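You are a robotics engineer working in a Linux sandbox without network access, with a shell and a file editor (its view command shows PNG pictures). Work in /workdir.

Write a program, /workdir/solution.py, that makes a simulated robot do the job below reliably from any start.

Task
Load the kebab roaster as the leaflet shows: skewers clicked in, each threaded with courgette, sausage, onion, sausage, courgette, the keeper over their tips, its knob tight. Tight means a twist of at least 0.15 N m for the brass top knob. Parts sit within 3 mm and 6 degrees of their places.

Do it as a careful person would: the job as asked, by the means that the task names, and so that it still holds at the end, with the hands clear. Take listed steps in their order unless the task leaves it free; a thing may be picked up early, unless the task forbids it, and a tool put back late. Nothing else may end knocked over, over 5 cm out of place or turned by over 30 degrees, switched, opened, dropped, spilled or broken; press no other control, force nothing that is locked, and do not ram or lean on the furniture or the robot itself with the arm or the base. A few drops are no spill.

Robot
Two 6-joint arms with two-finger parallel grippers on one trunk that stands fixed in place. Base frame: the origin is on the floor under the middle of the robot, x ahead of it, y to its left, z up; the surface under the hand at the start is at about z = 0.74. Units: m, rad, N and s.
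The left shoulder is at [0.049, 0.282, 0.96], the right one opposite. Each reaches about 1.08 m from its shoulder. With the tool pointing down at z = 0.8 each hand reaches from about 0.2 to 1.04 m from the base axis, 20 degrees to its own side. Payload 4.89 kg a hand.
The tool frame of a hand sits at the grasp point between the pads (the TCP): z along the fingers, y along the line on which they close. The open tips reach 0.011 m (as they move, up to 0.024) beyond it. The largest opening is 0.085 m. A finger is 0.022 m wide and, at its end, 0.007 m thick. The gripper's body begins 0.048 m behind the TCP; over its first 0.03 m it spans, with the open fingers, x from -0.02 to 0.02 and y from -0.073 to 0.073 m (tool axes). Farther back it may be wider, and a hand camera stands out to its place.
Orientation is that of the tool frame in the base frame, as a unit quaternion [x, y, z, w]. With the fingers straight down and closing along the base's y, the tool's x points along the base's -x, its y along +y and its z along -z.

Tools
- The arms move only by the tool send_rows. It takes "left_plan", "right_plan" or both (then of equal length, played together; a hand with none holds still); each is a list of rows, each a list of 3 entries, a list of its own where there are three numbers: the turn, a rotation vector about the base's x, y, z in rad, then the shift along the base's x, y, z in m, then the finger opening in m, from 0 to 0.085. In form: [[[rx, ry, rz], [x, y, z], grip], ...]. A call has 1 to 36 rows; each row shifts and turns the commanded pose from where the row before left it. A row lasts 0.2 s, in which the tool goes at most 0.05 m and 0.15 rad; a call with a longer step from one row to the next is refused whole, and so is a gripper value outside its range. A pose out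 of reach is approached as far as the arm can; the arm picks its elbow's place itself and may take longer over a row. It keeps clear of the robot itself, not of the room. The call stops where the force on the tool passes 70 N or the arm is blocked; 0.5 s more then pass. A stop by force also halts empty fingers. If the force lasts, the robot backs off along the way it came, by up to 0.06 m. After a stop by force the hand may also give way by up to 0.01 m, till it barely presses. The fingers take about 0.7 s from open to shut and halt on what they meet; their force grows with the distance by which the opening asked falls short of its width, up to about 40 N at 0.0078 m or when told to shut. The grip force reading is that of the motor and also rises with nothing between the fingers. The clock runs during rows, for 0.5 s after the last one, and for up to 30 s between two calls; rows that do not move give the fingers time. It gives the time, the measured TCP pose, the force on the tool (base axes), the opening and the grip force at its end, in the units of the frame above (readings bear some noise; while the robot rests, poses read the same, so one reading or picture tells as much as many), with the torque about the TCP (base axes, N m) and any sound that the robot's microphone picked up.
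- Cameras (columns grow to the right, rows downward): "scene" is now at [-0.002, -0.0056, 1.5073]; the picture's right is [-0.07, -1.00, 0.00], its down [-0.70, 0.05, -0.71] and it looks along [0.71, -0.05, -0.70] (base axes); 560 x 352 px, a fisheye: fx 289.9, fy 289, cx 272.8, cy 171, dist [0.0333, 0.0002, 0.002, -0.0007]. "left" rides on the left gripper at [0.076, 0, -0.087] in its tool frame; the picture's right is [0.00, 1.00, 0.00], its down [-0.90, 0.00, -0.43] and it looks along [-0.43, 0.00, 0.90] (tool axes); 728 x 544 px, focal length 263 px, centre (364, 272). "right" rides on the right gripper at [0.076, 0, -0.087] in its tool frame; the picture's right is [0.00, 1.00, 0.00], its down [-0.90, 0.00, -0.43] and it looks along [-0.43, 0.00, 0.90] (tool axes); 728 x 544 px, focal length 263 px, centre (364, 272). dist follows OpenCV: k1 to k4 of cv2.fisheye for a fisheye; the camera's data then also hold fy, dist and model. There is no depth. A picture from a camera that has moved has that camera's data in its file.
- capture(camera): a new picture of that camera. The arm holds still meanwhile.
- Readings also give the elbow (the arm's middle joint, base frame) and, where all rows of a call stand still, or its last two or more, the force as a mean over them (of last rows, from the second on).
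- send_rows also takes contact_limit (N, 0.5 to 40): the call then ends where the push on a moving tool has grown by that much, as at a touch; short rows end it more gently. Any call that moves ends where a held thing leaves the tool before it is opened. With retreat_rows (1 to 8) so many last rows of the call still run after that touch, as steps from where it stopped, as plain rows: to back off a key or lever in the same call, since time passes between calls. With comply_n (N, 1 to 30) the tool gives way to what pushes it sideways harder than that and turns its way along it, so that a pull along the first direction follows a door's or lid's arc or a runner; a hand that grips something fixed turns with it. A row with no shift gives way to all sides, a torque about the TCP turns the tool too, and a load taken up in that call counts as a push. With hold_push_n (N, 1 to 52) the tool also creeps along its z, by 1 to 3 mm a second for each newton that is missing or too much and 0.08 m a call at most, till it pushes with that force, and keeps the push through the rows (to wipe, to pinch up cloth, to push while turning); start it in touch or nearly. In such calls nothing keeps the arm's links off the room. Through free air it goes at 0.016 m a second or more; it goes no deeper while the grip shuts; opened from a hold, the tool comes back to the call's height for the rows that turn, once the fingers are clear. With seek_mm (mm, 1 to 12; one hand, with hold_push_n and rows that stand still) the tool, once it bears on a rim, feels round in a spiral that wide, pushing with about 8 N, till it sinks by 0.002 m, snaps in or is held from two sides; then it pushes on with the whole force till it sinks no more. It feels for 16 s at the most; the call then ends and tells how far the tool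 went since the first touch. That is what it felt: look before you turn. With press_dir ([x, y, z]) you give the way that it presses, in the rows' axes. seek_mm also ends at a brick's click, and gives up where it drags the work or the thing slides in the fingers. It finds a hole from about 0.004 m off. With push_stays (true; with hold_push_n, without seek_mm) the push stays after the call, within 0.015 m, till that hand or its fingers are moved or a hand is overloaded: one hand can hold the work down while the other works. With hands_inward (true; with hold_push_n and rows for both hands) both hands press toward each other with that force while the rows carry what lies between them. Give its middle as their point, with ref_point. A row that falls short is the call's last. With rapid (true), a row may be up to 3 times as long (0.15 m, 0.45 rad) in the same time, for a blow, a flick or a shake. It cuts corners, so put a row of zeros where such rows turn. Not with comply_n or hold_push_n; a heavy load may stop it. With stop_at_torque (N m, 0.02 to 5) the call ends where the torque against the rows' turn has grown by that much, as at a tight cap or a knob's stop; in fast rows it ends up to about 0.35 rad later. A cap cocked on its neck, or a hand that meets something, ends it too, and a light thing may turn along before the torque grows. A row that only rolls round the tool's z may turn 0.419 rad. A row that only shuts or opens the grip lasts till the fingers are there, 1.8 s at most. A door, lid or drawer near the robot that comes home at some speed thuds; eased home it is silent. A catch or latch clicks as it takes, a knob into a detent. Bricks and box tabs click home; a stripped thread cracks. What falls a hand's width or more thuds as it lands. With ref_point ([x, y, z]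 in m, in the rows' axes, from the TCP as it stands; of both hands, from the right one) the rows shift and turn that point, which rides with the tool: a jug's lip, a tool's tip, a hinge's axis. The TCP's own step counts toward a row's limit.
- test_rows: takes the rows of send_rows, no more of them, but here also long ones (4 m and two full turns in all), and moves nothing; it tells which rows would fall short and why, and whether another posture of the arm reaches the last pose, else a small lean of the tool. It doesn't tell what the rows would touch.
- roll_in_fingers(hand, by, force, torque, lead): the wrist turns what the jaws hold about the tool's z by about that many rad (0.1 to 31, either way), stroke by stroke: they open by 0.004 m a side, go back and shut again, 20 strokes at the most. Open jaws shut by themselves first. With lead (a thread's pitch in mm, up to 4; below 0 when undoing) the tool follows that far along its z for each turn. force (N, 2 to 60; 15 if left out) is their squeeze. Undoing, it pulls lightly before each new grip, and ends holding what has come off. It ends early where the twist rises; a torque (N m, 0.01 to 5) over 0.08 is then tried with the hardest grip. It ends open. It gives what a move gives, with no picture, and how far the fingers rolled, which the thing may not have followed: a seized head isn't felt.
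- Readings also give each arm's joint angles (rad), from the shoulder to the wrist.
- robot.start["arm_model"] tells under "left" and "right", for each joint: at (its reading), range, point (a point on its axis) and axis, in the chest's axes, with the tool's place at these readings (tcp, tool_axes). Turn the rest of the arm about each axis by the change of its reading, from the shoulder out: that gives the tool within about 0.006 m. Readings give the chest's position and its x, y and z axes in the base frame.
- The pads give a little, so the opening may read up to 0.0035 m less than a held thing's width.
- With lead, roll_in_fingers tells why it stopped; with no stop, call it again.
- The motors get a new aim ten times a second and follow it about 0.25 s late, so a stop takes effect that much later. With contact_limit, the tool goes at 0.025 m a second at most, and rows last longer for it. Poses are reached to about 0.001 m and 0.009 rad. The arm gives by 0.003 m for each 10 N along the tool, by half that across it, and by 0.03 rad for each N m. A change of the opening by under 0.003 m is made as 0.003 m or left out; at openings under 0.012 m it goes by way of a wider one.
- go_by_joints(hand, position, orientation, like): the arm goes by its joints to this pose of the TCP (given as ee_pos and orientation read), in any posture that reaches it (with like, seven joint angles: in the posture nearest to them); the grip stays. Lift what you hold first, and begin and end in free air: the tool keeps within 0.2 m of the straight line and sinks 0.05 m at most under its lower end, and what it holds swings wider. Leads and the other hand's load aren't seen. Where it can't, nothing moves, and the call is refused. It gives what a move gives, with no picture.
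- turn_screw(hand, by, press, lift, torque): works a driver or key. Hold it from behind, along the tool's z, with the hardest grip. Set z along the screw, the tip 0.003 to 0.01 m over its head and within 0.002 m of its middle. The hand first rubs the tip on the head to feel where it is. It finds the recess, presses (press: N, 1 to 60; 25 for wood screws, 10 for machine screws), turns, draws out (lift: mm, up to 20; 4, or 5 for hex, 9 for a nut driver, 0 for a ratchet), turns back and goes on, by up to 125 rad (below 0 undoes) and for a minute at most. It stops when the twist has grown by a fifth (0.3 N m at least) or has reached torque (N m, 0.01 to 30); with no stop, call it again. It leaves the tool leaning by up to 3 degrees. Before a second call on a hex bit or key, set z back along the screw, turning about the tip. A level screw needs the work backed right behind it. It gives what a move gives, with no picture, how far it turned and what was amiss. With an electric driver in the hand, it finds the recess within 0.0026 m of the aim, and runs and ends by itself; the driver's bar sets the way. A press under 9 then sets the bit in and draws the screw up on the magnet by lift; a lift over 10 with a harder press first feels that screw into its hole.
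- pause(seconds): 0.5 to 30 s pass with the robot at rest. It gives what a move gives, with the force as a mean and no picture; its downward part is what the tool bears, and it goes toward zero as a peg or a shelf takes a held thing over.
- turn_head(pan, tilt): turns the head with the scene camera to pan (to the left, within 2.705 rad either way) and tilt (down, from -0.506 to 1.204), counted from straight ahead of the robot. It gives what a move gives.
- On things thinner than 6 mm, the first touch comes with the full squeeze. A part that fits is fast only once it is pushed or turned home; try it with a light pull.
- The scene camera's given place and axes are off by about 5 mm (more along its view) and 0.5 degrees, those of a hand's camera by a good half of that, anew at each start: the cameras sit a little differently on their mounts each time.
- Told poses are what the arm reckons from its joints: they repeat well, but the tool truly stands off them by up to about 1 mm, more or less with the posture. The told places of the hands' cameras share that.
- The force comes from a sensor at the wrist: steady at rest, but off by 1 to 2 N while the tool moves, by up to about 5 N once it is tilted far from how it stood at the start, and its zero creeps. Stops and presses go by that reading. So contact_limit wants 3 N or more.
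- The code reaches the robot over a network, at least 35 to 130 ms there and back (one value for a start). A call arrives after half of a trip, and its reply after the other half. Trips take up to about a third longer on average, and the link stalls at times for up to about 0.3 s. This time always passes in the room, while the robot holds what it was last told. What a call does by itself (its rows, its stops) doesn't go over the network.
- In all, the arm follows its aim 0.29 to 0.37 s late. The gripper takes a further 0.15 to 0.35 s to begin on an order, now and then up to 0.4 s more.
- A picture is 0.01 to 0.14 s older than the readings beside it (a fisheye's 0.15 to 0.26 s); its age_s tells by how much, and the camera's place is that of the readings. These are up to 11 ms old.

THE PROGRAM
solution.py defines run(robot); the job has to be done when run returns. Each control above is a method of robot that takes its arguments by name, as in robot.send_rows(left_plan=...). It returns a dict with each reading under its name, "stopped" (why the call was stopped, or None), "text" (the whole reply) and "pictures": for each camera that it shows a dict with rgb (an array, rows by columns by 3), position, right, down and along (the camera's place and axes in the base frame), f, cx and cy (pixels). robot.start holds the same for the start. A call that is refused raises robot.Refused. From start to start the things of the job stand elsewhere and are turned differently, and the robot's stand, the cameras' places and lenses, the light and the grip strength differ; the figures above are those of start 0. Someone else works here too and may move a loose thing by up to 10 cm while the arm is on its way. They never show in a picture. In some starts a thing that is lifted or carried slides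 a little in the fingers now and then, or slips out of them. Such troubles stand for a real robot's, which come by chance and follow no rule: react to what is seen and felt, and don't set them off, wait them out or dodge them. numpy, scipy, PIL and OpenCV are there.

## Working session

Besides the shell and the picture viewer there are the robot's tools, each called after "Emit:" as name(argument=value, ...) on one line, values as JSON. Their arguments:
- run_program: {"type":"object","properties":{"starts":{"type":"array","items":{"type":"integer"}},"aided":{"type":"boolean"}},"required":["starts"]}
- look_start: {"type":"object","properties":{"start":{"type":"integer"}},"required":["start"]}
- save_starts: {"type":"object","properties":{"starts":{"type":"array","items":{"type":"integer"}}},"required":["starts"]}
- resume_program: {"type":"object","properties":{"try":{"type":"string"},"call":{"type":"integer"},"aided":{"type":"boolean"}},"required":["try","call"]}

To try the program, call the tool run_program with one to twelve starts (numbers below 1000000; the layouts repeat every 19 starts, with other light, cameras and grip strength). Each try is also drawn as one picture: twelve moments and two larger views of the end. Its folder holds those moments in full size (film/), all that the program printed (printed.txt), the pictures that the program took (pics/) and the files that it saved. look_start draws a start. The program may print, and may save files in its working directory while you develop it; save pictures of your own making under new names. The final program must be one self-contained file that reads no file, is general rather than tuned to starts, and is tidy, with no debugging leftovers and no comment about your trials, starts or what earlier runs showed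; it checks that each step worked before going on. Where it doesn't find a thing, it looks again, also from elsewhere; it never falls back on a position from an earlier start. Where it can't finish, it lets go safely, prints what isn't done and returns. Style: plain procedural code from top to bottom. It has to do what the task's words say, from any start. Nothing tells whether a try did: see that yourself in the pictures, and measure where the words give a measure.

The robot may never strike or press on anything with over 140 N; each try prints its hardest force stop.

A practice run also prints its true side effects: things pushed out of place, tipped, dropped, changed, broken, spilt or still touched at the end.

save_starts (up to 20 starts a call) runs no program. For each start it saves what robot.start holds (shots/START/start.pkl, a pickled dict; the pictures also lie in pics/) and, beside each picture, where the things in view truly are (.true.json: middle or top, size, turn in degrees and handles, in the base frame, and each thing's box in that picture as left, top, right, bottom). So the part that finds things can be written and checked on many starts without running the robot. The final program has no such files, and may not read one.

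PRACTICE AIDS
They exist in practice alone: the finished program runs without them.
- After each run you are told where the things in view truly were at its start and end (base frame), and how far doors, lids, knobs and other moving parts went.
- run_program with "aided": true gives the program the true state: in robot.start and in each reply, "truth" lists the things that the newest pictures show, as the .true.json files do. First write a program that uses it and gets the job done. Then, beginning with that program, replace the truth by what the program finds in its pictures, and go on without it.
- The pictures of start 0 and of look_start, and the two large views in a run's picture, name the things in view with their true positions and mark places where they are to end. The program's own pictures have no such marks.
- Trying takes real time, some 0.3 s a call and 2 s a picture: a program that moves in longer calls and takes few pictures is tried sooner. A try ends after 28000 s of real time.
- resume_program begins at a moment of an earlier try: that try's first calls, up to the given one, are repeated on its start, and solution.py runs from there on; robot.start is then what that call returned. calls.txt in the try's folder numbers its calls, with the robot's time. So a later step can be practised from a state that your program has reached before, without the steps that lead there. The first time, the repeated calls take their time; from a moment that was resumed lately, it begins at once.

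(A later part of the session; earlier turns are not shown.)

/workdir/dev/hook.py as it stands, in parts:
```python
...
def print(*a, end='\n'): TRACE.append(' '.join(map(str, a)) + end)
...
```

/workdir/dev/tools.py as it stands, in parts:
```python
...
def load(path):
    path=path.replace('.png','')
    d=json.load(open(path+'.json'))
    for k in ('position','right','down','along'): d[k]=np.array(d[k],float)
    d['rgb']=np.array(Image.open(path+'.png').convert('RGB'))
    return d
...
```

Emit:
run_program(starts=[200,201,202,203,204,205,206,207,208,209,210,211], aided=false)

```text
start 200: the program ran to its end; ended at 1272 s after 551 calls; force stops 0; side effects: none; picture: runs/033_start200/film.png
truly, at the start (base frame, m): courgette round middle [0.702, 0.425, 0.757], turned 48.0 degrees; courgette round middle [0.549, 0.308, 0.762], turned 170.0 degrees; courgette round middle [0.52, 0.427, 0.756], turned -146.0 degrees; sausage chunk middle [0.498, -0.286, 0.753], turned -88.0 degrees; sausage chunk middle [0.557, -0.471, 0.753], turned 0.0 degrees; sausage chunk middle [0.73, -0.176, 0.764], turned 114.0 degrees; red onion round middle [0.571, -0.373, 0.76], turned -49.0 degrees; red onion round middle [0.832, -0.166, 0.76], turned 97.0 degrees; red onion round middle [0.624, 0.269, 0.76], turned 81.0 degrees; sausage chunk middle [0.741, -0.379, 0.764], turned 127.0 degrees; sausage chunk middle [0.691, -0.251, 0.764], turned 74.0 degrees; sausage chunk middle [0.623, -0.182, 0.764], turned 26.0 degrees; courgette round middle [0.549, 0.237, 0.762], turned 31.0 degrees; courgette round middle [0.579, -0.011, 0.762], turned -29.0 degrees; courgette round middle [0.628, 0.161, 0.762], turned -165.0 degrees; three-armed keeper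 middle [0.733, 0.29, 0.759], turned -144.0 degrees
truly, at the end (base frame, m): courgette round middle [0.683, -0.02, 0.874], turned -22.0 degrees; courgette round middle [0.754, -0.061, 0.789], turned -32.0 degrees; courgette round middle [0.754, 0.022, 0.789], turned -51.0 degrees; sausage chunk middle [0.754, 0.021, 0.852], turned 120.0 degrees; sausage chunk middle [0.683, -0.02, 0.852], turned -1.0 degrees; sausage chunk middle [0.755, -0.061, 0.852], turned 69.0 degrees; red onion round middle [0.754, -0.06, 0.831], turned 60.0 degrees; red onion round middle [0.682, -0.019, 0.831], turned 99.0 degrees; red onion round middle [0.755, 0.021, 0.831], turned -28.0 degrees; sausage chunk middle [0.683, -0.019, 0.811], turned 133.0 degrees; sausage chunk middle [0.754, 0.021, 0.811], turned -29.0 degrees; sausage chunk middle [0.754, -0.06, 0.811], turned 127.0 degrees; courgette round middle [0.683, -0.02, 0.789], turned 31.0 degrees; courgette round middle [0.754, -0.061, 0.874], turned -29.0 degrees; courgette round middle [0.755, 0.022, 0.874], turned -135.0 degrees; three-armed keeper middle [0.718, -0.019, 0.901], turned -90.0 degrees
Trying again: the hand was stopped on its way.
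The roaster is loaded and its knob is tight.

start 201: the program ran to its end; ended at 1020 s after 487 calls; force stops 0; side effects: none; picture: runs/033_start201/film.png
truly, at the start (base frame, m): courgette round middle [0.759, 0.246, 0.757], turned -154.0 degrees; courgette round middle [0.428, 0.167, 0.762], turned 134.0 degrees; courgette round middle [0.538, 0.06, 0.762], turned -124.0 degrees; sausage chunk middle [0.719, -0.321, 0.764], turned 20.0 degrees; sausage chunk middle [0.505, -0.355, 0.764], turned -13.0 degrees; sausage chunk middle [0.446, -0.125, 0.764], turned -133.0 degrees; red onion round middle [0.653, -0.349, 0.76], turned 108.0 degrees; red onion round middle [0.414, -0.351, 0.756], turned -178.0 degrees; red onion round middle [0.445, 0.022, 0.76], turned 176.0 degrees; sausage chunk middle [0.595, -0.461, 0.764], turned 82.0 degrees; sausage chunk middle [0.466, -0.402, 0.764], turned -165.0 degrees; sausage chunk middle [0.531, -0.252, 0.764], turned 43.0 degrees; courgette round middle [0.526, 0.281, 0.762], turned -67.0 degrees; courgette round middle [0.457, 0.369, 0.759], turned 66.0 degrees; courgette round middle [0.491, -0.052, 0.762], turned -137.0 degrees; three-armed keeper middle [0.658, 0.22, 0.759], turned -90.0 degrees
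truly, at the end (base frame, m): courgette round middle [0.584, -0.069, 0.874], turned -160.0 degrees; courgette round middle [0.655, -0.028, 0.789], turned 167.0 degrees; courgette round middle [0.583, -0.069, 0.789], turned -125.0 degrees; sausage chunk middle [0.583, -0.07, 0.852], turned 20.0 degrees; sausage chunk middle [0.655, -0.028, 0.811], turned 14.0 degrees; sausage chunk middle [0.583, -0.07, 0.811], turned -139.0 degrees; red onion round middle [0.655, -0.029, 0.831], turned -1.0 degrees; red onion round middle [0.583, -0.07, 0.831], turned 164.0 degrees; red onion round middle [0.655, -0.111, 0.831], turned 144.0 degrees; sausage chunk middle [0.655, -0.029, 0.852], turned 106.0 degrees; sausage chunk middle [0.655, -0.111, 0.811], turned 149.0 degrees; sausage chunk middle [0.655, -0.111, 0.852], turned 14.0 degrees; courgette round middle [0.654, -0.111, 0.789], turned 28.0 degrees; courgette round middle [0.655, -0.028, 0.874], turned 19.0 degrees; courgette round middle [0.655, -0.111, 0.874], turned 178.0 degrees; three-armed keeper middle [0.619, -0.069, 0.901], turned -90.0 degrees
The roaster is loaded and its knob is tight.

start 202: the program ran to its end; ended at 1167 s after 521 calls; force stops 0; side effects: none; picture: runs/033_start202/film.png
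truly, at the start (base frame, m): courgette round middle [0.544, 0.314, 0.762], turned -14.0 degrees; courgette round middle [0.575, 0.102, 0.762], turned 177.0 degrees; courgette round middle [0.535, 0.239, 0.762], turned 20.0 degrees; sausage chunk middle [0.734, -0.124, 0.764], turned -1.0 degrees; sausage chunk middle [0.689, -0.134, 0.764], turned 16.0 degrees; sausage chunk middle [0.752, -0.244, 0.764], turned 32.0 degrees; red onion round middle [0.512, -0.004, 0.755], turned 68.0 degrees; red onion round middle [0.596, -0.004, 0.76], turned -139.0 degrees; red onion round middle [0.623, 0.322, 0.76], turned -155.0 degrees; sausage chunk middle [0.649, -0.332, 0.764], turned -104.0 degrees; sausage chunk middle [0.665, -0.051, 0.764], turned -75.0 degrees; sausage chunk middle [0.566, -0.136, 0.764], turned -25.0 degrees; courgette round middle [0.858, 0.338, 0.757], turned -111.0 degrees; courgette round middle [0.752, 0.474, 0.762], turned 119.0 degrees; courgette round middle [0.669, 0.225, 0.762], turned 78.0 degrees; three-armed keeper middle [0.749, 0.371, 0.759], turned 104.0 degrees
truly, at the end (base frame, m): courgette round middle [0.754, 0.039, 0.789], turned -27.0 degrees; courgette round middle [0.755, 0.039, 0.874], turned 148.0 degrees; courgette round middle [0.755, 0.122, 0.789], turned 96.0 degrees; sausage chunk middle [0.755, 0.122, 0.852], turned 14.0 degrees; sausage chunk middle [0.683, 0.08, 0.852], turned 76.0 degrees; sausage chunk middle [0.755, 0.038, 0.852], turned 3.0 degrees; red onion round middle [0.682, 0.08, 0.831], turned 73.0 degrees; red onion round middle [0.755, 0.039, 0.831], turned -165.0 degrees; red onion round middle [0.754, 0.122, 0.831], turned 100.0 degrees; sausage chunk middle [0.755, 0.039, 0.811], turned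 -137.0 degrees; sausage chunk middle [0.755, 0.121, 0.811], turned -178.0 degrees; sausage chunk middle [0.683, 0.081, 0.811], turned -48.0 degrees; courgette round middle [0.683, 0.08, 0.874], turned -105.0 degrees; courgette round middle [0.756, 0.122, 0.874], turned 149.0 degrees; courgette round middle [0.683, 0.08, 0.789], turned 74.0 degrees; three-armed keeper middle [0.737, 0.09, 0.901], turned 150.0 degrees
Trying again: the courgette is not where it was.
The roaster is loaded and its knob is tight.

start 203: the program ran to its end; ended at 1122 s after 493 calls; force stops 0; side effects: none; picture: runs/033_start203/film.png
truly, at the start (base frame, m): courgette round middle [0.587, 0.265, 0.762], turned 109.0 degrees; courgette round middle [0.894, 0.218, 0.762], turned -62.0 degrees; courgette round middle [0.576, 0.057, 0.762], turned -13.0 degrees; sausage chunk middle [0.808, -0.476, 0.764], turned -29.0 degrees; sausage chunk middle [0.655, -0.3, 0.764], turned -73.0 degrees; sausage chunk middle [0.775, -0.573, 0.753], turned 180.0 degrees; red onion round middle [0.631, -0.372, 0.76], turned -19.0 degrees; red onion round middle [0.638, -0.242, 0.76], turned 21.0 degrees; red onion round middle [0.675, 0.163, 0.76], turned 120.0 degrees; sausage chunk middle [0.635, -0.565, 0.752], turned -60.0 degrees; sausage chunk middle [0.803, -0.415, 0.764], turned 159.0 degrees; sausage chunk middle [0.651, -0.124, 0.764], turned 151.0 degrees; courgette round middle [0.886, 0.073, 0.762], turned -112.0 degrees; courgette round middle [0.711, 0.084, 0.762], turned 43.0 degrees; courgette round middle [0.726, 0.014, 0.762], turned -4.0 degrees; three-armed keeper middle [0.808, 0.17, 0.759], turned -90.0 degrees
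truly, at the end (base frame, m): courgette round middle [0.805, -0.079, 0.789], turned 132.0 degrees; courgette round middle [0.804, -0.079, 0.874], turned -152.0 degrees; courgette round middle [0.804, -0.162, 0.789], turned -48.0 degrees; sausage chunk middle [0.803, -0.079, 0.852], turned -134.0 degrees; sausage chunk middle [0.804, -0.161, 0.811], turned 78.0 degrees; sausage chunk middle [0.732, -0.12, 0.852], turned 60.0 degrees; red onion round middle [0.804, -0.161, 0.831], turned 90.0 degrees; red onion round middle [0.804, -0.079, 0.831], turned 47.0 degrees; red onion round middle [0.732, -0.119, 0.831], turned 120.0 degrees; sausage chunk middle [0.733, -0.12, 0.811], turned 30.0 degrees; sausage chunk middle [0.805, -0.161, 0.852], turned 175.0 degrees; sausage chunk middle [0.804, -0.079, 0.811], turned 45.0 degrees; courgette round middle [0.733, -0.12, 0.874], turned -111.0 degrees; courgette round middle [0.733, -0.12, 0.789], turned 87.0 degrees; courgette round middle [0.803, -0.162, 0.874], turned -19.0 degrees; three-armed keeper middle [0.768, -0.12, 0.901], turned -90.0 degrees
Trying again: the skewer can't be made out in the hand.
The roaster is loaded and its knob is tight.

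start 204: the program ran to its end; ended at 1323 s after 551 calls; force stops 0; side effects: none; picture: runs/033_start204/film.png
truly, at the start (base frame, m): courgette round middle [0.578, 0.359, 0.762], turned 139.0 degrees; courgette round middle [0.565, 0.294, 0.758], turned 87.0 degrees; courgette round middle [0.726, 0.438, 0.762], turned 158.0 degrees; sausage chunk middle [0.623, -0.124, 0.764], turned 50.0 degrees; sausage chunk middle [0.548, -0.197, 0.753], turned 86.0 degrees; sausage chunk middle [0.842, -0.245, 0.764], turned 95.0 degrees; red onion round middle [0.776, -0.277, 0.76], turned 7.0 degrees; red onion round middle [0.632, -0.02, 0.76], turned 81.0 degrees; red onion round middle [0.766, -0.044, 0.76], turned -178.0 degrees; sausage chunk middle [0.808, -0.112, 0.764], turned -85.0 degrees; sausage chunk middle [0.577, -0.266, 0.764], turned -137.0 degrees; sausage chunk middle [0.71, -0.214, 0.764], turned 56.0 degrees; courgette round middle [0.789, 0.303, 0.762], turned -103.0 degrees; courgette round middle [0.566, 0.479, 0.759], turned -122.0 degrees; courgette round middle [0.698, 0.288, 0.762], turned 85.0 degrees; three-armed keeper middle [0.835, 0.417, 0.759], turned 47.0 degrees
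truly, at the end (base frame, m): courgette round middle [0.804, 0.121, 0.789], turned -8.0 degrees; courgette round middle [0.733, 0.079, 0.874], turned 75.0 degrees; courgette round middle [0.733, 0.079, 0.789], turned 163.0 degrees; sausage chunk middle [0.804, 0.122, 0.811], turned -62.0 degrees; sausage chunk middle [0.732, 0.079, 0.852], turned 91.0 degrees; sausage chunk middle [0.805, 0.038, 0.852], turned 66.0 degrees; red onion round middle [0.733, 0.078, 0.831], turned 9.0 degrees; red onion round middle [0.804, 0.121, 0.831], turned -26.0 degrees; red onion round middle [0.805, 0.039, 0.831], turned -151.0 degrees; sausage chunk middle [0.804, 0.121, 0.852], turned -144.0 degrees; sausage chunk middle [0.805, 0.039, 0.811], turned -25.0 degrees; sausage chunk middle [0.733, 0.079, 0.811], turned 53.0 degrees; courgette round middle [0.804, 0.121, 0.874], turned -88.0 degrees; courgette round middle [0.805, 0.038, 0.874], turned -155.0 degrees; courgette round middle [0.805, 0.038, 0.789], turned 54.0 degrees; three-armed keeper middle [0.787, 0.069, 0.901], turned 31.0 degrees
The roaster is loaded and its knob is tight.

start 205: the program ran to its end; ended at 1125 s after 546 calls; force stops 0; side effects: none; picture: runs/033_start205/film.png
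truly, at the start (base frame, m): courgette round middle [0.603, 0.307, 0.762], turned 151.0 degrees; courgette round middle [0.526, 0.209, 0.762], turned -79.0 degrees; courgette round middle [0.465, 0.119, 0.758], turned 104.0 degrees; sausage chunk middle [0.542, -0.21, 0.764], turned -37.0 degrees; sausage chunk middle [0.459, -0.208, 0.757], turned -88.0 degrees; sausage chunk middle [0.811, -0.318, 0.757], turned -168.0 degrees; red onion round middle [0.794, -0.194, 0.76], turned -105.0 degrees; red onion round middle [0.652, 0.17, 0.76], turned -45.0 degrees; red onion round middle [0.535, -0.001, 0.76], turned 51.0 degrees; sausage chunk middle [0.647, -0.206, 0.764], turned -71.0 degrees; sausage chunk middle [0.67, -0.408, 0.764], turned -28.0 degrees; sausage chunk middle [0.477, -0.516, 0.757], turned -19.0 degrees; courgette round middle [0.697, 0.353, 0.762], turned 48.0 degrees; courgette round middle [0.601, 0.098, 0.762], turned -118.0 degrees; courgette round middle [0.756, 0.152, 0.762], turned -86.0 degrees; three-armed keeper middle [0.747, 0.259, 0.759], turned -179.0 degrees
truly, at the end (base frame, m): courgette round middle [0.705, -0.11, 0.789], turned -104.0 degrees; courgette round middle [0.705, -0.028, 0.789], turned 180.0 degrees; courgette round middle [0.634, -0.07, 0.874], turned 106.0 degrees; sausage chunk middle [0.633, -0.07, 0.811], turned -49.0 degrees; sausage chunk middle [0.705, -0.111, 0.852], turned -106.0 degrees; sausage chunk middle [0.633, -0.069, 0.852], turned -162.0 degrees; red onion round middle [0.634, -0.07, 0.831], turned -106.0 degrees; red onion round middle [0.705, -0.028, 0.831], turned -15.0 degrees; red onion round middle [0.705, -0.111, 0.831], turned 19.0 degrees; sausage chunk middle [0.705, -0.029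, 0.811], turned -77.0 degrees; sausage chunk middle [0.706, -0.111, 0.811], turned -57.0 degrees; sausage chunk middle [0.705, -0.028, 0.852], turned 153.0 degrees; courgette round middle [0.705, -0.027, 0.874], turned 78.0 degrees; courgette round middle [0.633, -0.069, 0.789], turned -117.0 degrees; courgette round middle [0.706, -0.112, 0.874], turned -132.0 degrees; three-armed keeper middle [0.687, -0.059, 0.901], turned 150.0 degrees
Trying again: the sausage would not go in.
The roaster is loaded and its knob is tight.

start 206: the program ran to its end; ended at 1157 s after 492 calls; force stops 0; side effects: none; picture: runs/033_start206/film.png
truly, at the start (base frame, m): courgette round middle [0.471, 0.435, 0.762], turned -69.0 degrees; courgette round middle [0.541, 0.31, 0.762], turned 86.0 degrees; courgette round middle [0.44, 0.238, 0.762], turned -162.0 degrees; sausage chunk middle [0.543, -0.098, 0.764], turned -29.0 degrees; sausage chunk middle [0.721, -0.178, 0.764], turned 39.0 degrees; sausage chunk middle [0.607, -0.362, 0.764], turned 16.0 degrees; red onion round middle [0.632, -0.241, 0.76], turned -61.0 degrees; red onion round middle [0.472, 0.013, 0.76], turned -56.0 degrees; red onion round middle [0.528, 0.233, 0.76], turned 84.0 degrees; sausage chunk middle [0.555, -0.254, 0.764], turned -179.0 degrees; sausage chunk middle [0.771, -0.26, 0.753], turned 94.0 degrees; sausage chunk middle [0.441, -0.179, 0.764], turned -75.0 degrees; courgette round middle [0.636, 0.429, 0.762], turned -138.0 degrees; courgette round middle [0.74, 0.264, 0.762], turned 94.0 degrees; courgette round middle [0.455, 0.334, 0.762], turned 141.0 degrees; three-armed keeper middle [0.451, 0.127, 0.759], turned -122.0 degrees
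truly, at the end (base frame, m): courgette round middle [0.654, -0.011, 0.789], turned 26.0 degrees; courgette round middle [0.655, 0.072, 0.874], turned 115.0 degrees; courgette round middle [0.583, 0.031, 0.789], turned -170.0 degrees; sausage chunk middle [0.654, -0.011, 0.852], turned 75.0 degrees; sausage chunk middle [0.654, 0.071, 0.852], turned 69.0 degrees; sausage chunk middle [0.583, 0.031, 0.811], turned 11.0 degrees; red onion round middle [0.654, -0.011, 0.831], turned 43.0 degrees; red onion round middle [0.583, 0.031, 0.831], turned -26.0 degrees; red onion round middle [0.655, 0.071, 0.831], turned 82.0 degrees; sausage chunk middle [0.654, 0.071, 0.811], turned 86.0 degrees; sausage chunk middle [0.583, 0.031, 0.852], turned 30.0 degrees; sausage chunk middle [0.654, -0.012, 0.811], turned -106.0 degrees; courgette round middle [0.654, -0.011, 0.874], turned -167.0 degrees; courgette round middle [0.583, 0.031, 0.874], turned 93.0 degrees; courgette round middle [0.655, 0.071, 0.789], turned 27.0 degrees; three-armed keeper middle [0.618, 0.031, 0.901], turned -90.0 degrees
The roaster is loaded and its knob is tight.

start 207: the program ran to its end; ended at 1217 s after 510 calls; force stops 0; side effects: none; picture: runs/033_start207/film.png
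truly, at the start (base frame, m): courgette round middle [0.516, 0.447, 0.759], turned 88.0 degrees; courgette round middle [0.582, 0.343, 0.762], turned 42.0 degrees; courgette round middle [0.627, 0.253, 0.762], turned 122.0 degrees; sausage chunk middle [0.58, -0.059, 0.764], turned -27.0 degrees; sausage chunk middle [0.601, -0.365, 0.757], turned 45.0 degrees; sausage chunk middle [0.701, -0.25, 0.764], turned -69.0 degrees; red onion round middle [0.798, -0.194, 0.76], turned -42.0 degrees; red onion round middle [0.767, -0.118, 0.76], turned -169.0 degrees; red onion round middle [0.511, 0.212, 0.755], turned 176.0 degrees; sausage chunk middle [0.6, -0.191, 0.764], turned -116.0 degrees; sausage chunk middle [0.497, -0.325, 0.754], turned 86.0 degrees; sausage chunk middle [0.577, -0.116, 0.764], turned 142.0 degrees; courgette round middle [0.657, 0.418, 0.762], turned -22.0 degrees; courgette round middle [0.535, 0.521, 0.758], turned 13.0 degrees; courgette round middle [0.647, 0.527, 0.756], turned 173.0 degrees; three-armed keeper middle [0.785, 0.352, 0.759], turned -45.0 degrees
truly, at the end (base frame, m): courgette round middle [0.683, 0.08, 0.874], turned 86.0 degrees; courgette round middle [0.754, 0.122, 0.789], turned -56.0 degrees; courgette round middle [0.755, 0.038, 0.789], turned 93.0 degrees; sausage chunk middle [0.754, 0.12, 0.811], turned 64.0 degrees; sausage chunk middle [0.754, 0.121, 0.852], turned -176.0 degrees; sausage chunk middle [0.754, 0.038, 0.852], turned 33.0 degrees; red onion round middle [0.754, 0.039, 0.831], turned 59.0 degrees; red onion round middle [0.683, 0.081, 0.831], turned 145.0 degrees; red onion round middle [0.754, 0.122, 0.831], turned -154.0 degrees; sausage chunk middle [0.754, 0.039, 0.811], turned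 -134.0 degrees; sausage chunk middle [0.683, 0.08, 0.852], turned 33.0 degrees; sausage chunk middle [0.683, 0.08, 0.811], turned 137.0 degrees; courgette round middle [0.683, 0.08, 0.789], turned -18.0 degrees; courgette round middle [0.756, 0.038, 0.874], turned -95.0 degrees; courgette round middle [0.755, 0.121, 0.874], turned 116.0 degrees; three-armed keeper middle [0.719, 0.08, 0.901], turned -91.0 degrees
The roaster is loaded and its knob is tight.

start 208: the program ran to its end; ended at 1081 s after 487 calls; force stops 0; side effects: none; picture: runs/033_start208/film.png
truly, at the start (base frame, m): courgette round middle [0.519, 0.345, 0.762], turned -157.0 degrees; courgette round middle [0.467, -0.013, 0.759], turned 139.0 degrees; courgette round middle [0.464, 0.079, 0.758], turned 43.0 degrees; sausage chunk middle [0.821, -0.296, 0.753], turned -94.0 degrees; sausage chunk middle [0.527, -0.453, 0.764], turned -10.0 degrees; sausage chunk middle [0.493, -0.26, 0.764], turned 39.0 degrees; red onion round middle [0.496, -0.337, 0.76], turned 153.0 degrees; red onion round middle [0.552, -0.021, 0.76], turned 32.0 degrees; red onion round middle [0.568, 0.07, 0.76], turned 4.0 degrees; sausage chunk middle [0.682, -0.452, 0.764], turned 77.0 degrees; sausage chunk middle [0.791, -0.19, 0.764], turned -161.0 degrees; sausage chunk middle [0.613, -0.2, 0.764], turned -169.0 degrees; courgette round middle [0.709, 0.134, 0.762], turned 95.0 degrees; courgette round middle [0.596, 0.259, 0.762], turned 160.0 degrees; courgette round middle [0.476, 0.224, 0.762], turned 135.0 degrees; three-armed keeper middle [0.689, 0.26, 0.759], turned 87.0 degrees
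truly, at the end (base frame, m): courgette round middle [0.704, -0.111, 0.789], turned -54.0 degrees; courgette round middle [0.704, -0.111, 0.874], turned 111.0 degrees; courgette round middle [0.705, -0.029, 0.874], turned 72.0 degrees; sausage chunk middle [0.632, -0.07, 0.852], turned 0.0 degrees; sausage chunk middle [0.704, -0.029, 0.811], turned -120.0 degrees; sausage chunk middle [0.704, -0.112, 0.811], turned 14.0 degrees; red onion round middle [0.703, -0.111, 0.831], turned -102.0 degrees; red onion round middle [0.704, -0.029, 0.831], turned -72.0 degrees; red onion round middle [0.633, -0.07, 0.831], turned 5.0 degrees; sausage chunk middle [0.704, -0.111, 0.852], turned 47.0 degrees; sausage chunk middle [0.705, -0.029, 0.852], turned -131.0 degrees; sausage chunk middle [0.633, -0.07, 0.811], turned -163.0 degrees; courgette round middle [0.633, -0.07, 0.874], turned 21.0 degrees; courgette round middle [0.632, -0.07, 0.789], turned 167.0 degrees; courgette round middle [0.705, -0.029, 0.789], turned 168.0 degrees; three-armed keeper middle [0.687, -0.08, 0.901], turned 31.0 degrees
The roaster is loaded and its knob is tight.

start 209: the program ran to its end; ended at 1191 s after 542 calls; force stops 0; side effects: none; picture: runs/033_start209/film.png
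truly, at the start (base frame, m): courgette round middle [0.567, 0.232, 0.759], turned -58.0 degrees; courgette round middle [0.64, 0.368, 0.759], turned 99.0 degrees; courgette round middle [0.563, -0.014, 0.757], turned 167.0 degrees; sausage chunk middle [0.78, -0.421, 0.764], turned 170.0 degrees; sausage chunk middle [0.78, -0.19, 0.764], turned 25.0 degrees; sausage chunk middle [0.56, -0.177, 0.757], turned 179.0 degrees; red onion round middle [0.867, -0.278, 0.76], turned -85.0 degrees; red onion round middle [0.565, -0.076, 0.756], turned 161.0 degrees; red onion round middle [0.634, 0.11, 0.76], turned 172.0 degrees; sausage chunk middle [0.592, -0.263, 0.764], turned -119.0 degrees; sausage chunk middle [0.544, -0.304, 0.753], turned 82.0 degrees; sausage chunk middle [0.56, -0.491, 0.757], turned -168.0 degrees; courgette round middle [0.801, 0.142, 0.762], turned 9.0 degrees; courgette round middle [0.666, 0.199, 0.762], turned 88.0 degrees; courgette round middle [0.713, 0.091, 0.762], turned 128.0 degrees; three-armed keeper middle [0.854, 0.261, 0.759], turned 33.0 degrees
truly, at the end (base frame, m): courgette round middle [0.805, -0.028, 0.789], turned -24.0 degrees; courgette round middle [0.732, -0.07, 0.874], turned 174.0 degrees; courgette round middle [0.804, -0.111, 0.874], turned 138.0 degrees; sausage chunk middle [0.804, -0.029, 0.811], turned 60.0 degrees; sausage chunk middle [0.804, -0.111, 0.852], turned 40.0 degrees; sausage chunk middle [0.733, -0.07, 0.811], turned 178.0 degrees; red onion round middle [0.804, -0.029, 0.831], turned -179.0 degrees; red onion round middle [0.732, -0.069, 0.831], turned 28.0 degrees; red onion round middle [0.804, -0.111, 0.831], turned -85.0 degrees; sausage chunk middle [0.805, -0.111, 0.811],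 turned -148.0 degrees; sausage chunk middle [0.733, -0.069, 0.852], turned 149.0 degrees; sausage chunk middle [0.805, -0.029, 0.852], turned -133.0 degrees; courgette round middle [0.804, -0.028, 0.874], turned 114.0 degrees; courgette round middle [0.732, -0.07, 0.789], turned 136.0 degrees; courgette round middle [0.805, -0.111, 0.789], turned 80.0 degrees; three-armed keeper middle [0.786, -0.08, 0.901], turned 29.0 degrees
Trying again: the courgette is not where it was.
The roaster is loaded and its knob is tight.

start 210: the program ran to its end; ended at 1161 s after 540 calls; force stops 0; side effects: none; picture: runs/033_start210/film.png
truly, at the start (base frame, m): courgette round middle [0.803, 0.307, 0.759], turned 146.0 degrees; courgette round middle [0.466, 0.373, 0.759], turned -117.0 degrees; courgette round middle [0.5, 0.164, 0.762], turned 162.0 degrees; sausage chunk middle [0.778, -0.309, 0.764], turned 59.0 degrees; sausage chunk middle [0.658, -0.263, 0.764], turned -40.0 degrees; sausage chunk middle [0.645, -0.382, 0.764], turned 15.0 degrees; red onion round middle [0.581, -0.16, 0.76], turned 146.0 degrees; red onion round middle [0.515, 0.268, 0.76], turned -158.0 degrees; red onion round middle [0.493, -0.123, 0.76], turned -117.0 degrees; sausage chunk middle [0.781, -0.245, 0.764], turned 142.0 degrees; sausage chunk middle [0.483, -0.377, 0.764], turned 170.0 degrees; sausage chunk middle [0.728, -0.263, 0.764], turned 70.0 degrees; courgette round middle [0.557, 0.349, 0.762], turned 137.0 degrees; courgette round middle [0.551, -0.015, 0.762], turned 68.0 degrees; courgette round middle [0.623, 0.165, 0.762], turned -86.0 degrees; three-armed keeper middle [0.708, 0.27, 0.759], turned -90.0 degrees
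truly, at the end (base frame, m): courgette round middle [0.633, -0.019, 0.874], turned 149.0 degrees; courgette round middle [0.706, 0.022, 0.874], turned -92.0 degrees; courgette round middle [0.705, -0.062, 0.789], turned 165.0 degrees; sausage chunk middle [0.705, 0.022, 0.852], turned 44.0 degrees; sausage chunk middle [0.633, -0.02, 0.811], turned -47.0 degrees; sausage chunk middle [0.705, 0.021, 0.811], turned 43.0 degrees; red onion round middle [0.633, -0.019, 0.831], turned 144.0 degrees; red onion round middle [0.704, 0.021, 0.831], turned 94.0 degrees; red onion round middle [0.705, -0.061, 0.831], turned -12.0 degrees; sausage chunk middle [0.633, -0.019, 0.852], turned 141.0 degrees; sausage chunk middle [0.704, -0.061, 0.811], turned -91.0 degrees; sausage chunk middle [0.705, -0.061, 0.852], turned 40.0 degrees; courgette round middle [0.633, -0.02, 0.789], turned 131.0 degrees; courgette round middle [0.705, -0.061, 0.874], turned 7.0 degrees; courgette round middle [0.705, 0.022, 0.789], turned -56.0 degrees; three-armed keeper middle [0.669, -0.02, 0.901], turned -91.0 degrees
Trying again: the onion is not where it was.
The roaster is loaded and its knob is tight.

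start 211: the program ran to its end; ended at 1270 s after 533 calls; force stops 0; side effects: none; picture: runs/033_start211/film.png
truly, at the start (base frame, m): courgette round middle [0.646, 0.452, 0.762], turned 86.0 degrees; courgette round middle [0.712, 0.523, 0.757], turned -117.0 degrees; courgette round middle [0.629, 0.372, 0.762], turned -28.0 degrees; sausage chunk middle [0.74, -0.295, 0.764], turned -94.0 degrees; sausage chunk middle [0.509, -0.257, 0.757], turned -60.0 degrees; sausage chunk middle [0.51, -0.1, 0.757], turned 17.0 degrees; red onion round middle [0.678, -0.06, 0.76], turned -101.0 degrees; red onion round middle [0.596, -0.207, 0.76], turned 92.0 degrees; red onion round middle [0.555, 0.189, 0.76], turned 74.0 degrees; sausage chunk middle [0.875, -0.16, 0.753], turned -83.0 degrees; sausage chunk middle [0.737, -0.074, 0.764], turned -44.0 degrees; sausage chunk middle [0.576, -0.108, 0.764], turned -110.0 degrees; courgette round middle [0.571, 0.527, 0.756], turned 123.0 degrees; courgette round middle [0.648, 0.306, 0.762], turned 172.0 degrees; courgette round middle [0.655, 0.247, 0.762], turned -7.0 degrees; three-armed keeper middle [0.783, 0.346, 0.759], turned 105.0 degrees
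truly, at the end (base frame, m): courgette round middle [0.755, 0.038, 0.874], turned 69.0 degrees; courgette round middle [0.683, 0.08, 0.874], turned 173.0 degrees; courgette round middle [0.683, 0.08, 0.789], turned 33.0 degrees; sausage chunk middle [0.683, 0.08, 0.811], turned -96.0 degrees; sausage chunk middle [0.755, 0.038, 0.852], turned -74.0 degrees; sausage chunk middle [0.755, 0.122, 0.852], turned 44.0 degrees; red onion round middle [0.683, 0.081, 0.831], turned -103.0 degrees; red onion round middle [0.754, 0.039, 0.831], turned -158.0 degrees; red onion round middle [0.754, 0.121, 0.831], turned -31.0 degrees; sausage chunk middle [0.683, 0.08, 0.852], turned 154.0 degrees; sausage chunk middle [0.754, 0.122, 0.811], turned -29.0 degrees; sausage chunk middle [0.753, 0.039, 0.811], turned -134.0 degrees; courgette round middle [0.755, 0.122, 0.789], turned -123.0 degrees; courgette round middle [0.756, 0.122, 0.874], turned -169.0 degrees; courgette round middle [0.754, 0.039, 0.789], turned 149.0 degrees; three-armed keeper middle [0.737, 0.09, 0.901], turned 149.0 degrees
Trying again: the hand was stopped on its way.
The roaster is loaded and its knob is tight.
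```

```bash
cd /workdir; ls runs/033_start200 runs/033_start200/film | head -40; head -5 runs/033_start200/calls.txt; for s in 200 201 202 203 204 205 206 207 208 209 210 211; do echo "== $s"; grep -ciE "thud|left the tool" runs/033_start$s/calls.txt; done
```

```text
runs/033_start200:
calls.txt
film
film.png
pics
printed.txt
solution.py

runs/033_start200/film:
00_0s.png
01_35s.png
02_100s.png
03_129s.png
04_185s.png
05_263s.png
06_374s.png
07_531s.png
08_779s.png
09_910s.png
10_1063s.png
11_1272s.png
1 1.9 s send_rows
2 4.6 s send_rows
3 5.8 s turn_head
4 6.9 s pause
5 6.9 s capture
== 200
0
== 201
0
== 202
0
== 203
0
== 204
0
== 205
0
== 206
0
== 207
0
== 208
0
== 209
0
== 210
0
== 211
0
```

View /workdir/runs/033_start200/film.png

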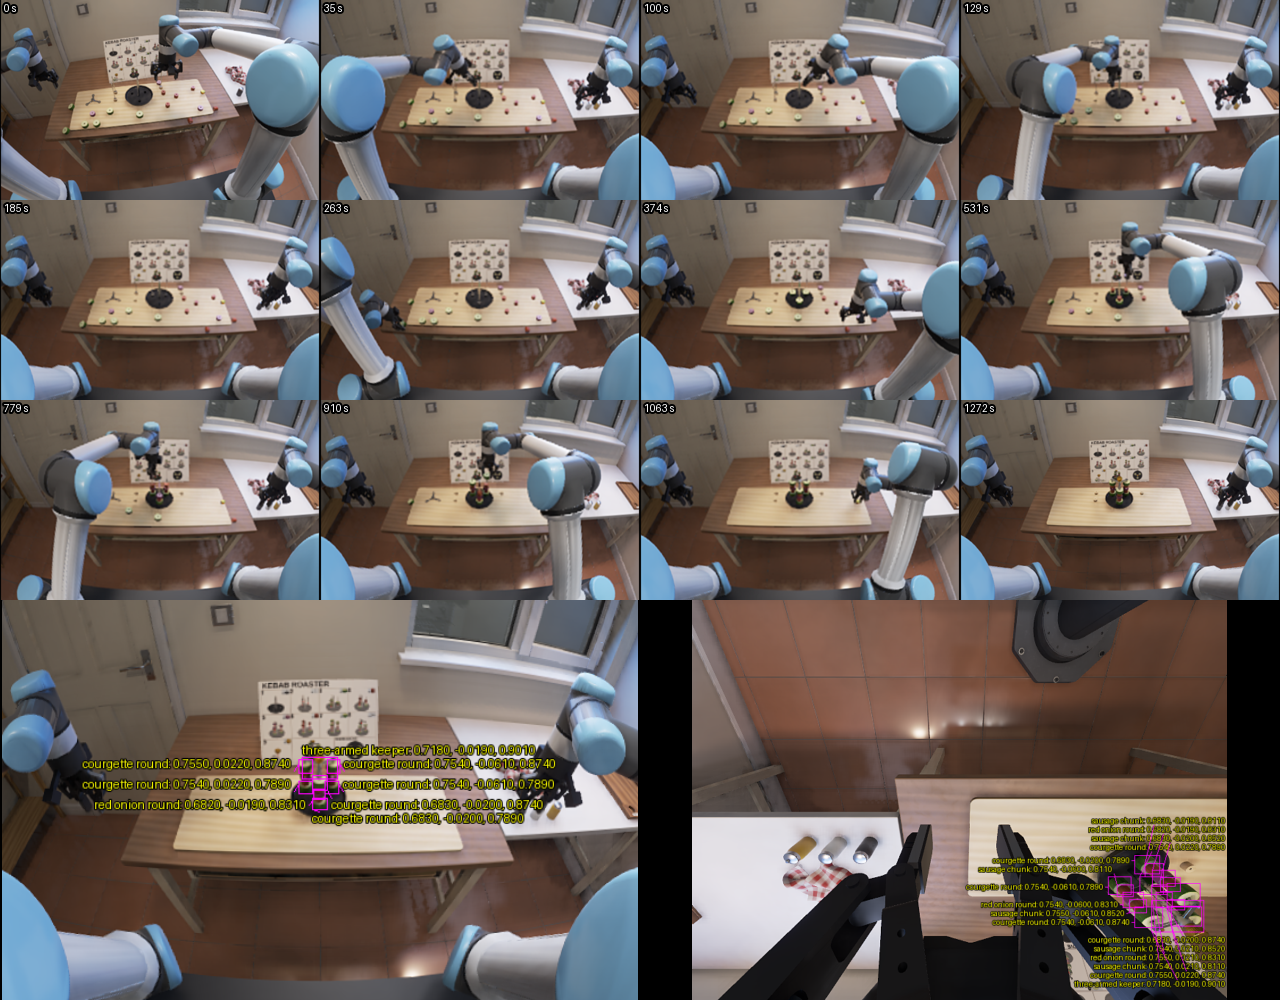

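```bash
cd /workdir && ls runs/033_start200/pics | tail -4; ls runs/033_start200/pics | wc -l; python3 - <<'E'
import glob,cv2,numpy as np,json
tiles=[]
for s in range(200,212):
    f=sorted(glob.glob(f'runs/033_start{s}/pics/*.png'),key=lambda p:int(p.split('/')[-1].split('_')[0]))[-1]
    im=cv2.imread(f); im=im[150:480,190:540].copy()
    cv2.putText(im,f'{s} '+f.split('/')[-1],(5,18),0,0.55,(0,255,255),2); tiles.append(im)
cv2.imwrite('v/end_033.png',np.vstack([np.hstack(tiles[i:i+4]) for i in (0,4,8)]))
E
for s in 200 201 202 203 204 205 206 207 208 209 210 211; do echo -n "$s rolls: "; grep -c roll_in runs/033_start$s/calls.txt; done
```

```text
582_right.json
582_right.png
602_right.json
602_right.png
282
200 rolls: 4
201 rolls: 4
202 rolls: 4
203 rolls: 4
204 rolls: 4
205 rolls: 4
206 rolls: 4
207 rolls: 4
208 rolls: 4
209 rolls: 4
210 rolls: 4
211 rolls: 4
```

View /workdir/v/end_033.png

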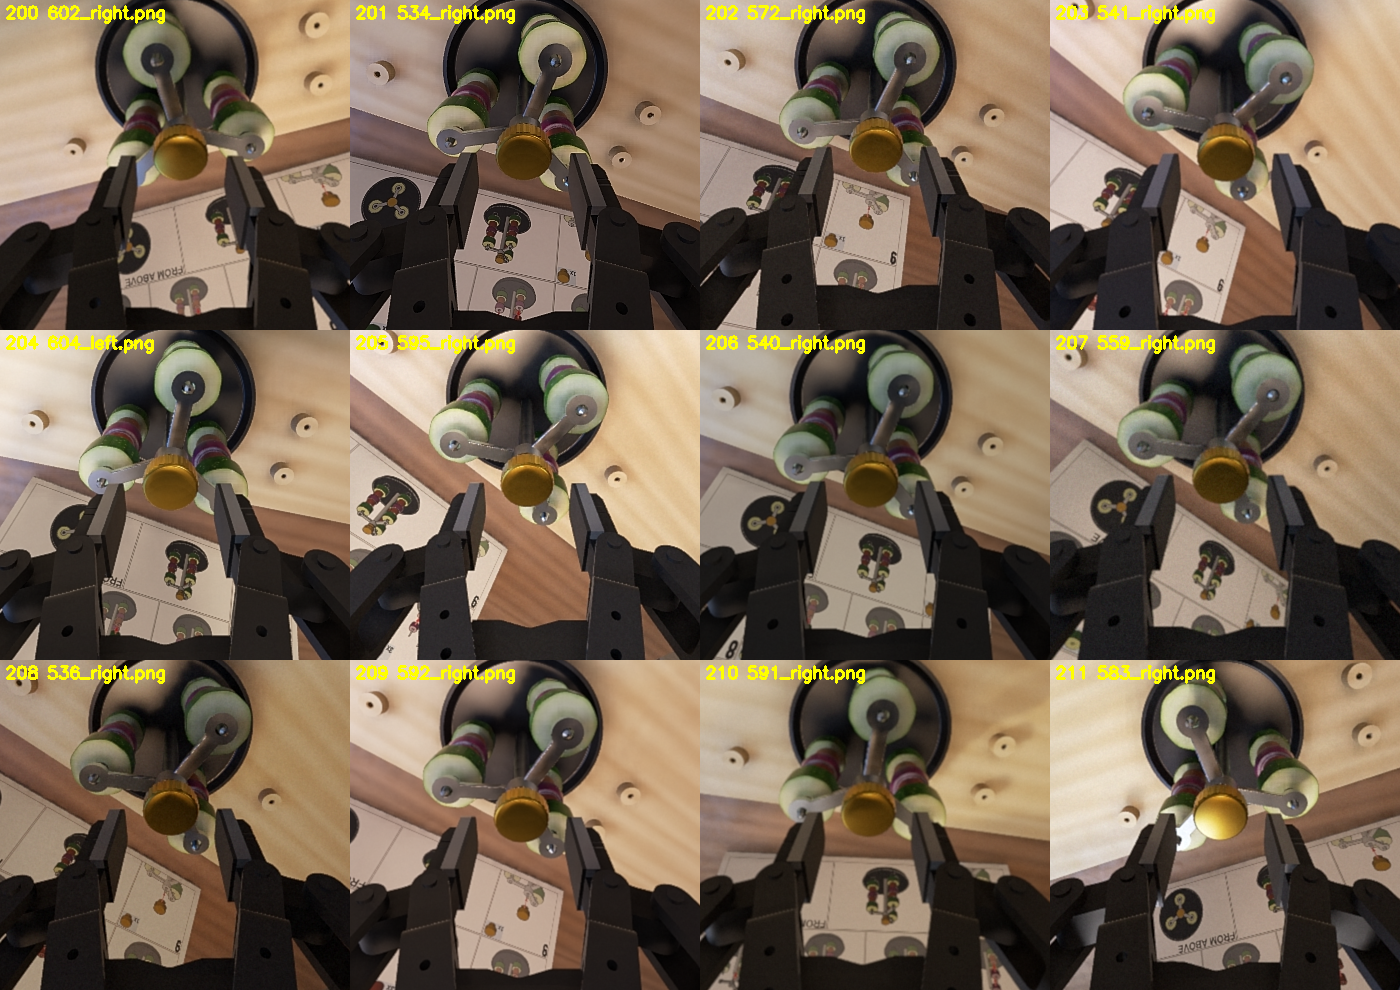

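```bash
cd /workdir && cat runs/033_start200/pics/602_right.json | head -30; python3 - <<'E'
import glob,json,numpy as np
for s in (200,203,211):
    print('==',s)
    fs=sorted(glob.glob(f'runs/033_start{s}/pics/*.json'),key=lambda p:int(p.split('/')[-1].split('_')[0]))
    out=[]
    for f in fs:
        d=json.load(open(f)); out.append(f"{f.split('/')[-1][:-5]}:{np.round(d['position'],2).tolist()}".replace(' ',''))
    print(' '.join(out[18:]) if s!=203 else ' '.join(out[18:50]))
E
```

```text
{"position": [0.6581, 0.0016, 1.0472], "right": [0.2889, 0.9573, 0.0045], "down": [0.8631, -0.2625, 0.4313], "along": [0.4141, -0.1207, -0.9022], "f": 263.0, "cx": 364.0, "cy": 272.0, "age_s": 0.043}== 200
046_right:[0.77,-0.09,1.06] 049_right:[0.59,-0.15,1.02] 055_left:[0.64,0.13,1.01] 059_left:[0.64,0.13,0.94] 063_left:[0.64,0.13,0.98] 066_left:[0.77,0.1,0.97] 080_left:[0.77,0.1,1.02] 085_right:[0.71,-0.17,1.01] 090_right:[0.71,-0.17,0.94] 093_right:[0.71,-0.17,0.98] 096_right:[0.77,-0.13,0.97] 107_right:[0.78,-0.14,1.01] 112_left:[0.71,0.13,1.01] 115_left:[0.71,0.13,0.94] 119_left:[0.71,0.13,0.98] 122_left:[0.61,-0.02,0.97] 135_left:[0.6,-0.02,1.01] 138_left:[0.7,0.5,0.94] 141_left:[0.63,0.43,0.94] 143_left:[0.7,0.35,0.94] 145_left:[0.51,0.35,0.94] 147_left:[0.44,0.43,0.94] 150_left:[0.51,0.5,0.94] 152_left:[0.47,0.53,0.87] 156_left:[0.47,0.52,0.82] 160_left:[0.69,-0.02,1.02] 169_left:[0.69,-0.02,1.02] 171_left:[0.51,0.37,0.91] 175_left:[0.51,0.37,0.86] 179_left:[0.77,-0.13,1.02] 190_left:[0.77,-0.13,1.02] 194_left:[0.47,0.24,0.91] 197_left:[0.47,0.24,0.86] 201_left:[0.61,-0.02,1.02] 209_left:[0.61,-0.02,1.02] 213_right:[0.49,-0.36,0.94] 216_right:[0.42,-0.29,0.94] 218_right:[0.49,-0.21,0.94] 220_right:[0.55,-0.39,0.94] 222_right:[0.48,-0.47,0.94] 224_right:[0.55,-0.55,0.94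] 227_right:[0.55,-0.18,0.91] 231_right:[0.55,-0.18,0.87] 235_right:[0.77,-0.14,1.02] 245_right:[0.77,-0.14,1.02] 247_right:[0.61,-0.25,0.91] 251_right:[0.62,-0.25,0.86] 256_right:[0.78,0.1,1.02] 261_right:[0.78,0.1,1.02] 268_right:[0.78,0.1,1.02] 272_right:[0.67,-0.38,0.92] 275_right:[0.66,-0.38,0.87] 279_right:[0.61,-0.02,1.03] 288_right:[0.6,-0.02,1.02] 291_right:[0.5,-0.37,0.91] 294_right:[0.5,-0.37,0.87] 298_right:[0.77,-0.14,1.02] 309_right:[0.77,-0.13,1.02] 313_left:[0.55,0.27,0.92] 318_left:[0.55,0.27,0.86] 322_left:[0.78,0.1,1.03] 330_left:[0.77,0.1,1.02] 335_right:[0.75,-0.17,0.91] 339_right:[0.75,-0.16,0.86] 343_right:[0.61,-0.02,1.02] 351_right:[0.6,-0.02,1.02] 353_right:[0.66,-0.2,0.91] 358_right:[0.66,-0.2,0.87] 362_right:[0.69,-0.02,1.02] 370_right:[0.69,-0.02,1.02] 374_right:[0.54,-0.28,0.92] 378_right:[0.51,-0.29,0.88] 382_right:[0.44,0.11,0.83] 389_left:[0.55,-0.0,0.94] 391_left:[0.48,0.08,0.94] 394_left:[0.55,0.15,0.94] 396_left:[0.48,0.1,0.92] 400_left:[0.48,0.09,0.86] 404_left:[0.78,0.1,1.03] 412_left:[0.77,0.1,1.02] 417_right:[0.56,-0.44,0.92] 420_right:[0.56,-0.46,0.88] 425_right:[0.44,0.04,0.83] 432_left:[0.55,0.15,0.94] 435_left:[0.48,0.07,0.94] 437_left:[0.55,-0.0,0.94] 439_left:[0.48,0.07,0.91] 442_left:[0.48,0.07,0.86] 446_left:[0.6,-0.02,1.02] 453_left:[0.61,-0.02,1.02] 457_left:[0.55,0.16,0.91] 460_left:[0.55,0.16,0.86] 464_left:[0.69,-0.02,1.02] 472_left:[0.69,-0.02,1.02] 476_right:[0.51,0.03,0.91] 480_right:[0.51,0.03,0.86] 484_right:[0.69,-0.02,1.02] 493_right:[0.69,-0.02,1.02] 497_left:[0.68,0.41,0.93] 500_left:[0.68,0.39,0.88] 504_left:[0.61,-0.02,1.02] 509_left:[0.6,-0.02,1.02] 519_left:[0.6,-0.02,1.02] 522_left:[0.67,0.31,0.92] 525_left:[0.67,0.31,0.87] 529_left:[0.66,-0.06,1.05] 532_left:[0.66,-0.05,1.05] 540_left:[0.66,-0.05,1.04] 544_right:[0.69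,-0.51,0.94] 546_right:[0.62,-0.43,0.94] 549_right:[0.69,-0.36,0.94] 551_right:[0.62,-0.43,0.92] 555_right:[0.62,-0.43,0.87] 562_right:[0.7,-0.4,1.04] 564_right:[0.63,-0.32,1.04] 566_right:[0.7,-0.24,1.04] 568_right:[0.69,-0.32,0.94] 570_right:[0.62,-0.39,0.94] 572_right:[0.69,-0.47,0.94] 574_right:[0.62,-0.4,0.92] 577_right:[0.62,-0.4,0.87] 582_right:[0.65,-0.02,1.05] 602_right:[0.66,0.0,1.05]
== 203
046_right:[0.81,-0.19,1.06] 049_right:[0.63,-0.24,1.01] 052_right:[0.76,-0.27,1.01] 055_right:[0.76,-0.27,0.94] 059_right:[0.76,-0.27,0.98] 066_right:[0.54,0.0,0.97] 071_right:[0.74,-0.12,1.01] 081_right:[0.75,-0.11,1.02] 085_right:[0.75,-0.11,0.95] 093_right:[0.75,-0.11,1.02] 096_right:[0.69,0.03,1.01] 102_right:[0.7,0.03,0.94] 105_right:[0.69,0.03,0.98] 108_right:[0.74,-0.12,0.97] 119_right:[0.74,-0.11,1.02] 124_left:[0.76,0.03,1.01] 129_left:[0.76,0.03,0.94] 132_left:[0.76,0.03,0.98] 135_left:[0.65,-0.12,0.97] 148_left:[0.66,-0.12,1.02] 153_right:[0.5,0.06,0.91] 158_right:[0.5,0.06,0.86] 162_right:[0.74,-0.12,1.03] 172_right:[0.74,-0.13,1.02] 176_right:[0.51,0.26,0.91] 180_right:[0.51,0.27,0.86] 184_right:[0.74,-0.12,1.03] 194_right:[0.74,-0.11,1.02] 198_right:[0.65,0.14,0.92] 202_right:[0.66,0.14,0.86] 206_right:[0.66,-0.12,1.03] 215_right:[0.65,-0.12,1.02]
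== 211
046_right:[0.77,0.01,1.06] 049_right:[0.6,-0.06,1.02] 055_left:[0.64,0.23,1.02] 058_left:[0.65,0.23,0.94] 062_left:[0.64,0.23,0.98] 065_left:[0.69,0.08,0.97] 078_left:[0.69,0.08,1.02] 081_left:[0.71,0.23,1.01] 086_left:[0.71,0.23,0.94] 089_left:[0.71,0.23,0.98] 092_left:[0.69,0.07,0.97] 104_left:[0.69,0.07,1.02] 109_right:[0.71,-0.07,1.01] 112_right:[0.71,-0.07,0.94] 116_right:[0.71,-0.07,0.98] 119_right:[0.6,0.08,0.97] 130_right:[0.61,0.08,1.02] 135_left:[0.71,0.45,0.94] 137_left:[0.64,0.52,0.94] 139_left:[0.71,0.6,0.94] 141_left:[0.57,0.6,0.94] 144_left:[0.49,0.53,0.94] 146_left:[0.57,0.45,0.94] 149_left:[0.57,0.64,0.88] 153_left:[0.57,0.63,0.83] 159_left:[0.69,0.08,1.02] 165_left:[0.69,0.09,1.03] 174_left:[0.69,0.08,1.02] 177_left:[0.62,0.31,0.92] 182_left:[0.62,0.31,0.86] 186_left:[0.77,-0.04,1.03] 195_left:[0.77,-0.04,1.02] 198_left:[0.59,0.44,0.91] 201_left:[0.59,0.44,0.86] 205_left:[0.61,0.08,1.03] 216_left:[0.61,0.08,1.02] 220_right:[0.5,-0.18,0.94] 222_right:[0.43,-0.1,0.94] 225_right:[0.5,-0.03,0.94] 227_right:[0.5,-0.18,0.94] 229_right:[0.43,-0.26,0.94] 231_right:[0.5,-0.33,0.94] 233_right:[0.87,-0.24,0.94] 235_right:[0.8,-0.16,0.94] 238_right:[0.87,-0.09,0.94] 240_right:[0.5,-0.11,0.92] 244_right:[0.5,-0.11,0.87] 249_right:[0.69,0.08,1.03] 258_right:[0.69,0.08,1.02] 263_left:[0.66,-0.1,0.92] 267_left:[0.66,-0.1,0.87] 271_left:[0.69,0.08,1.03] 280_left:[0.69,0.08,1.02] 284_right:[0.66,-0.29,0.91] 289_right:[0.66,-0.29,0.87] 293_right:[0.61,0.08,1.03] 300_right:[0.61,0.08,1.02] 305_left:[0.48,0.19,0.92] 309_left:[0.48,0.19,0.87] 313_left:[0.78,0.19,1.03] 324_left:[0.78,0.2,1.02] 328_right:[0.52,-0.21,0.92] 331_right:[0.52,-0.21,0.87] 335_right:[0.77,-0.04,1.03] 344_right:[0.77,-0.04,1.02] 348_left:[0.6,-0.06,0.92] 352_left:[0.6,-0.06,0.87] 357_left:[0.61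,0.08,1.03] 367_left:[0.61,0.08,1.02] 371_right:[0.37,-0.23,0.85] 376_right:[0.39,-0.24,0.81] 380_right:[0.69,0.08,1.03] 388_right:[0.69,0.08,1.02] 393_left:[0.37,-0.1,0.85] 397_left:[0.39,-0.1,0.81] 401_left:[0.69,0.08,1.03] 409_left:[0.69,0.08,1.02] 414_right:[0.72,-0.18,0.83] 418_right:[0.75,-0.18,0.79] 423_right:[0.57,-0.01,0.93] 429_right:[0.56,0.08,0.94] 431_right:[0.48,0.0,0.94] 433_right:[0.55,-0.07,0.94] 438_left:[0.49,0.02,0.92] 441_left:[0.49,0.02,0.87] 448_left:[0.61,0.12,1.04] 450_left:[0.54,0.04,1.04] 452_left:[0.61,-0.04,1.04] 455_left:[0.5,0.02,0.92] 458_left:[0.5,0.02,0.87] 462_left:[0.61,0.08,1.03] 469_left:[0.61,0.08,1.02] 472_left:[0.57,0.29,0.91] 475_left:[0.57,0.29,0.86] 479_left:[0.69,0.08,1.03] 488_left:[0.69,0.08,1.02] 491_left:[0.57,0.47,0.91] 494_left:[0.57,0.47,0.86] 498_left:[0.69,0.08,1.03] 505_left:[0.69,0.08,1.02] 508_left:[0.69,0.51,0.93] 511_left:[0.69,0.49,0.88] 517_left:[0.61,0.08,1.03] 523_left:[0.61,0.08,1.03] 530_left:[0.61,0.08,1.02] 533_left:[0.7,0.36,0.92] 536_left:[0.7,0.36,0.87] 540_left:[0.66,0.04,1.05] 548_left:[0.66,0.04,1.04] 553_right:[0.62,-0.01,0.94] 555_right:[0.55,-0.09,0.94] 557_right:[0.62,-0.17,0.94] 559_right:[0.55,-0.09,0.92] 562_right:[0.55,-0.09,0.87] 566_right:[0.65,0.08,1.05] 583_right:[0.66,0.11,1.05]
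```

```bash
cd /workdir && python3 - <<'E'
import glob,cv2,numpy as np
rows=[(200,[551,555,564,574]),(211,[438,441,450,455]),(203,[55,59,66,71])]
R=[]
for s,ns in rows:
    t=[]
    for n in ns:
        f=glob.glob(f'runs/033_start{s}/pics/{n:03d}_*.png')[0]
        im=cv2.resize(cv2.imread(f)[60:480,100:630],(400,317),interpolation=cv2.INTER_AREA)
        cv2.putText(im,f'{s} {n}',(5,18),0,0.55,(0,255,255),2); t.append(im)
    R.append(np.hstack(t))
cv2.imwrite('v/retry_033.png',np.vstack(R))
E
```

```text
(no output)
```

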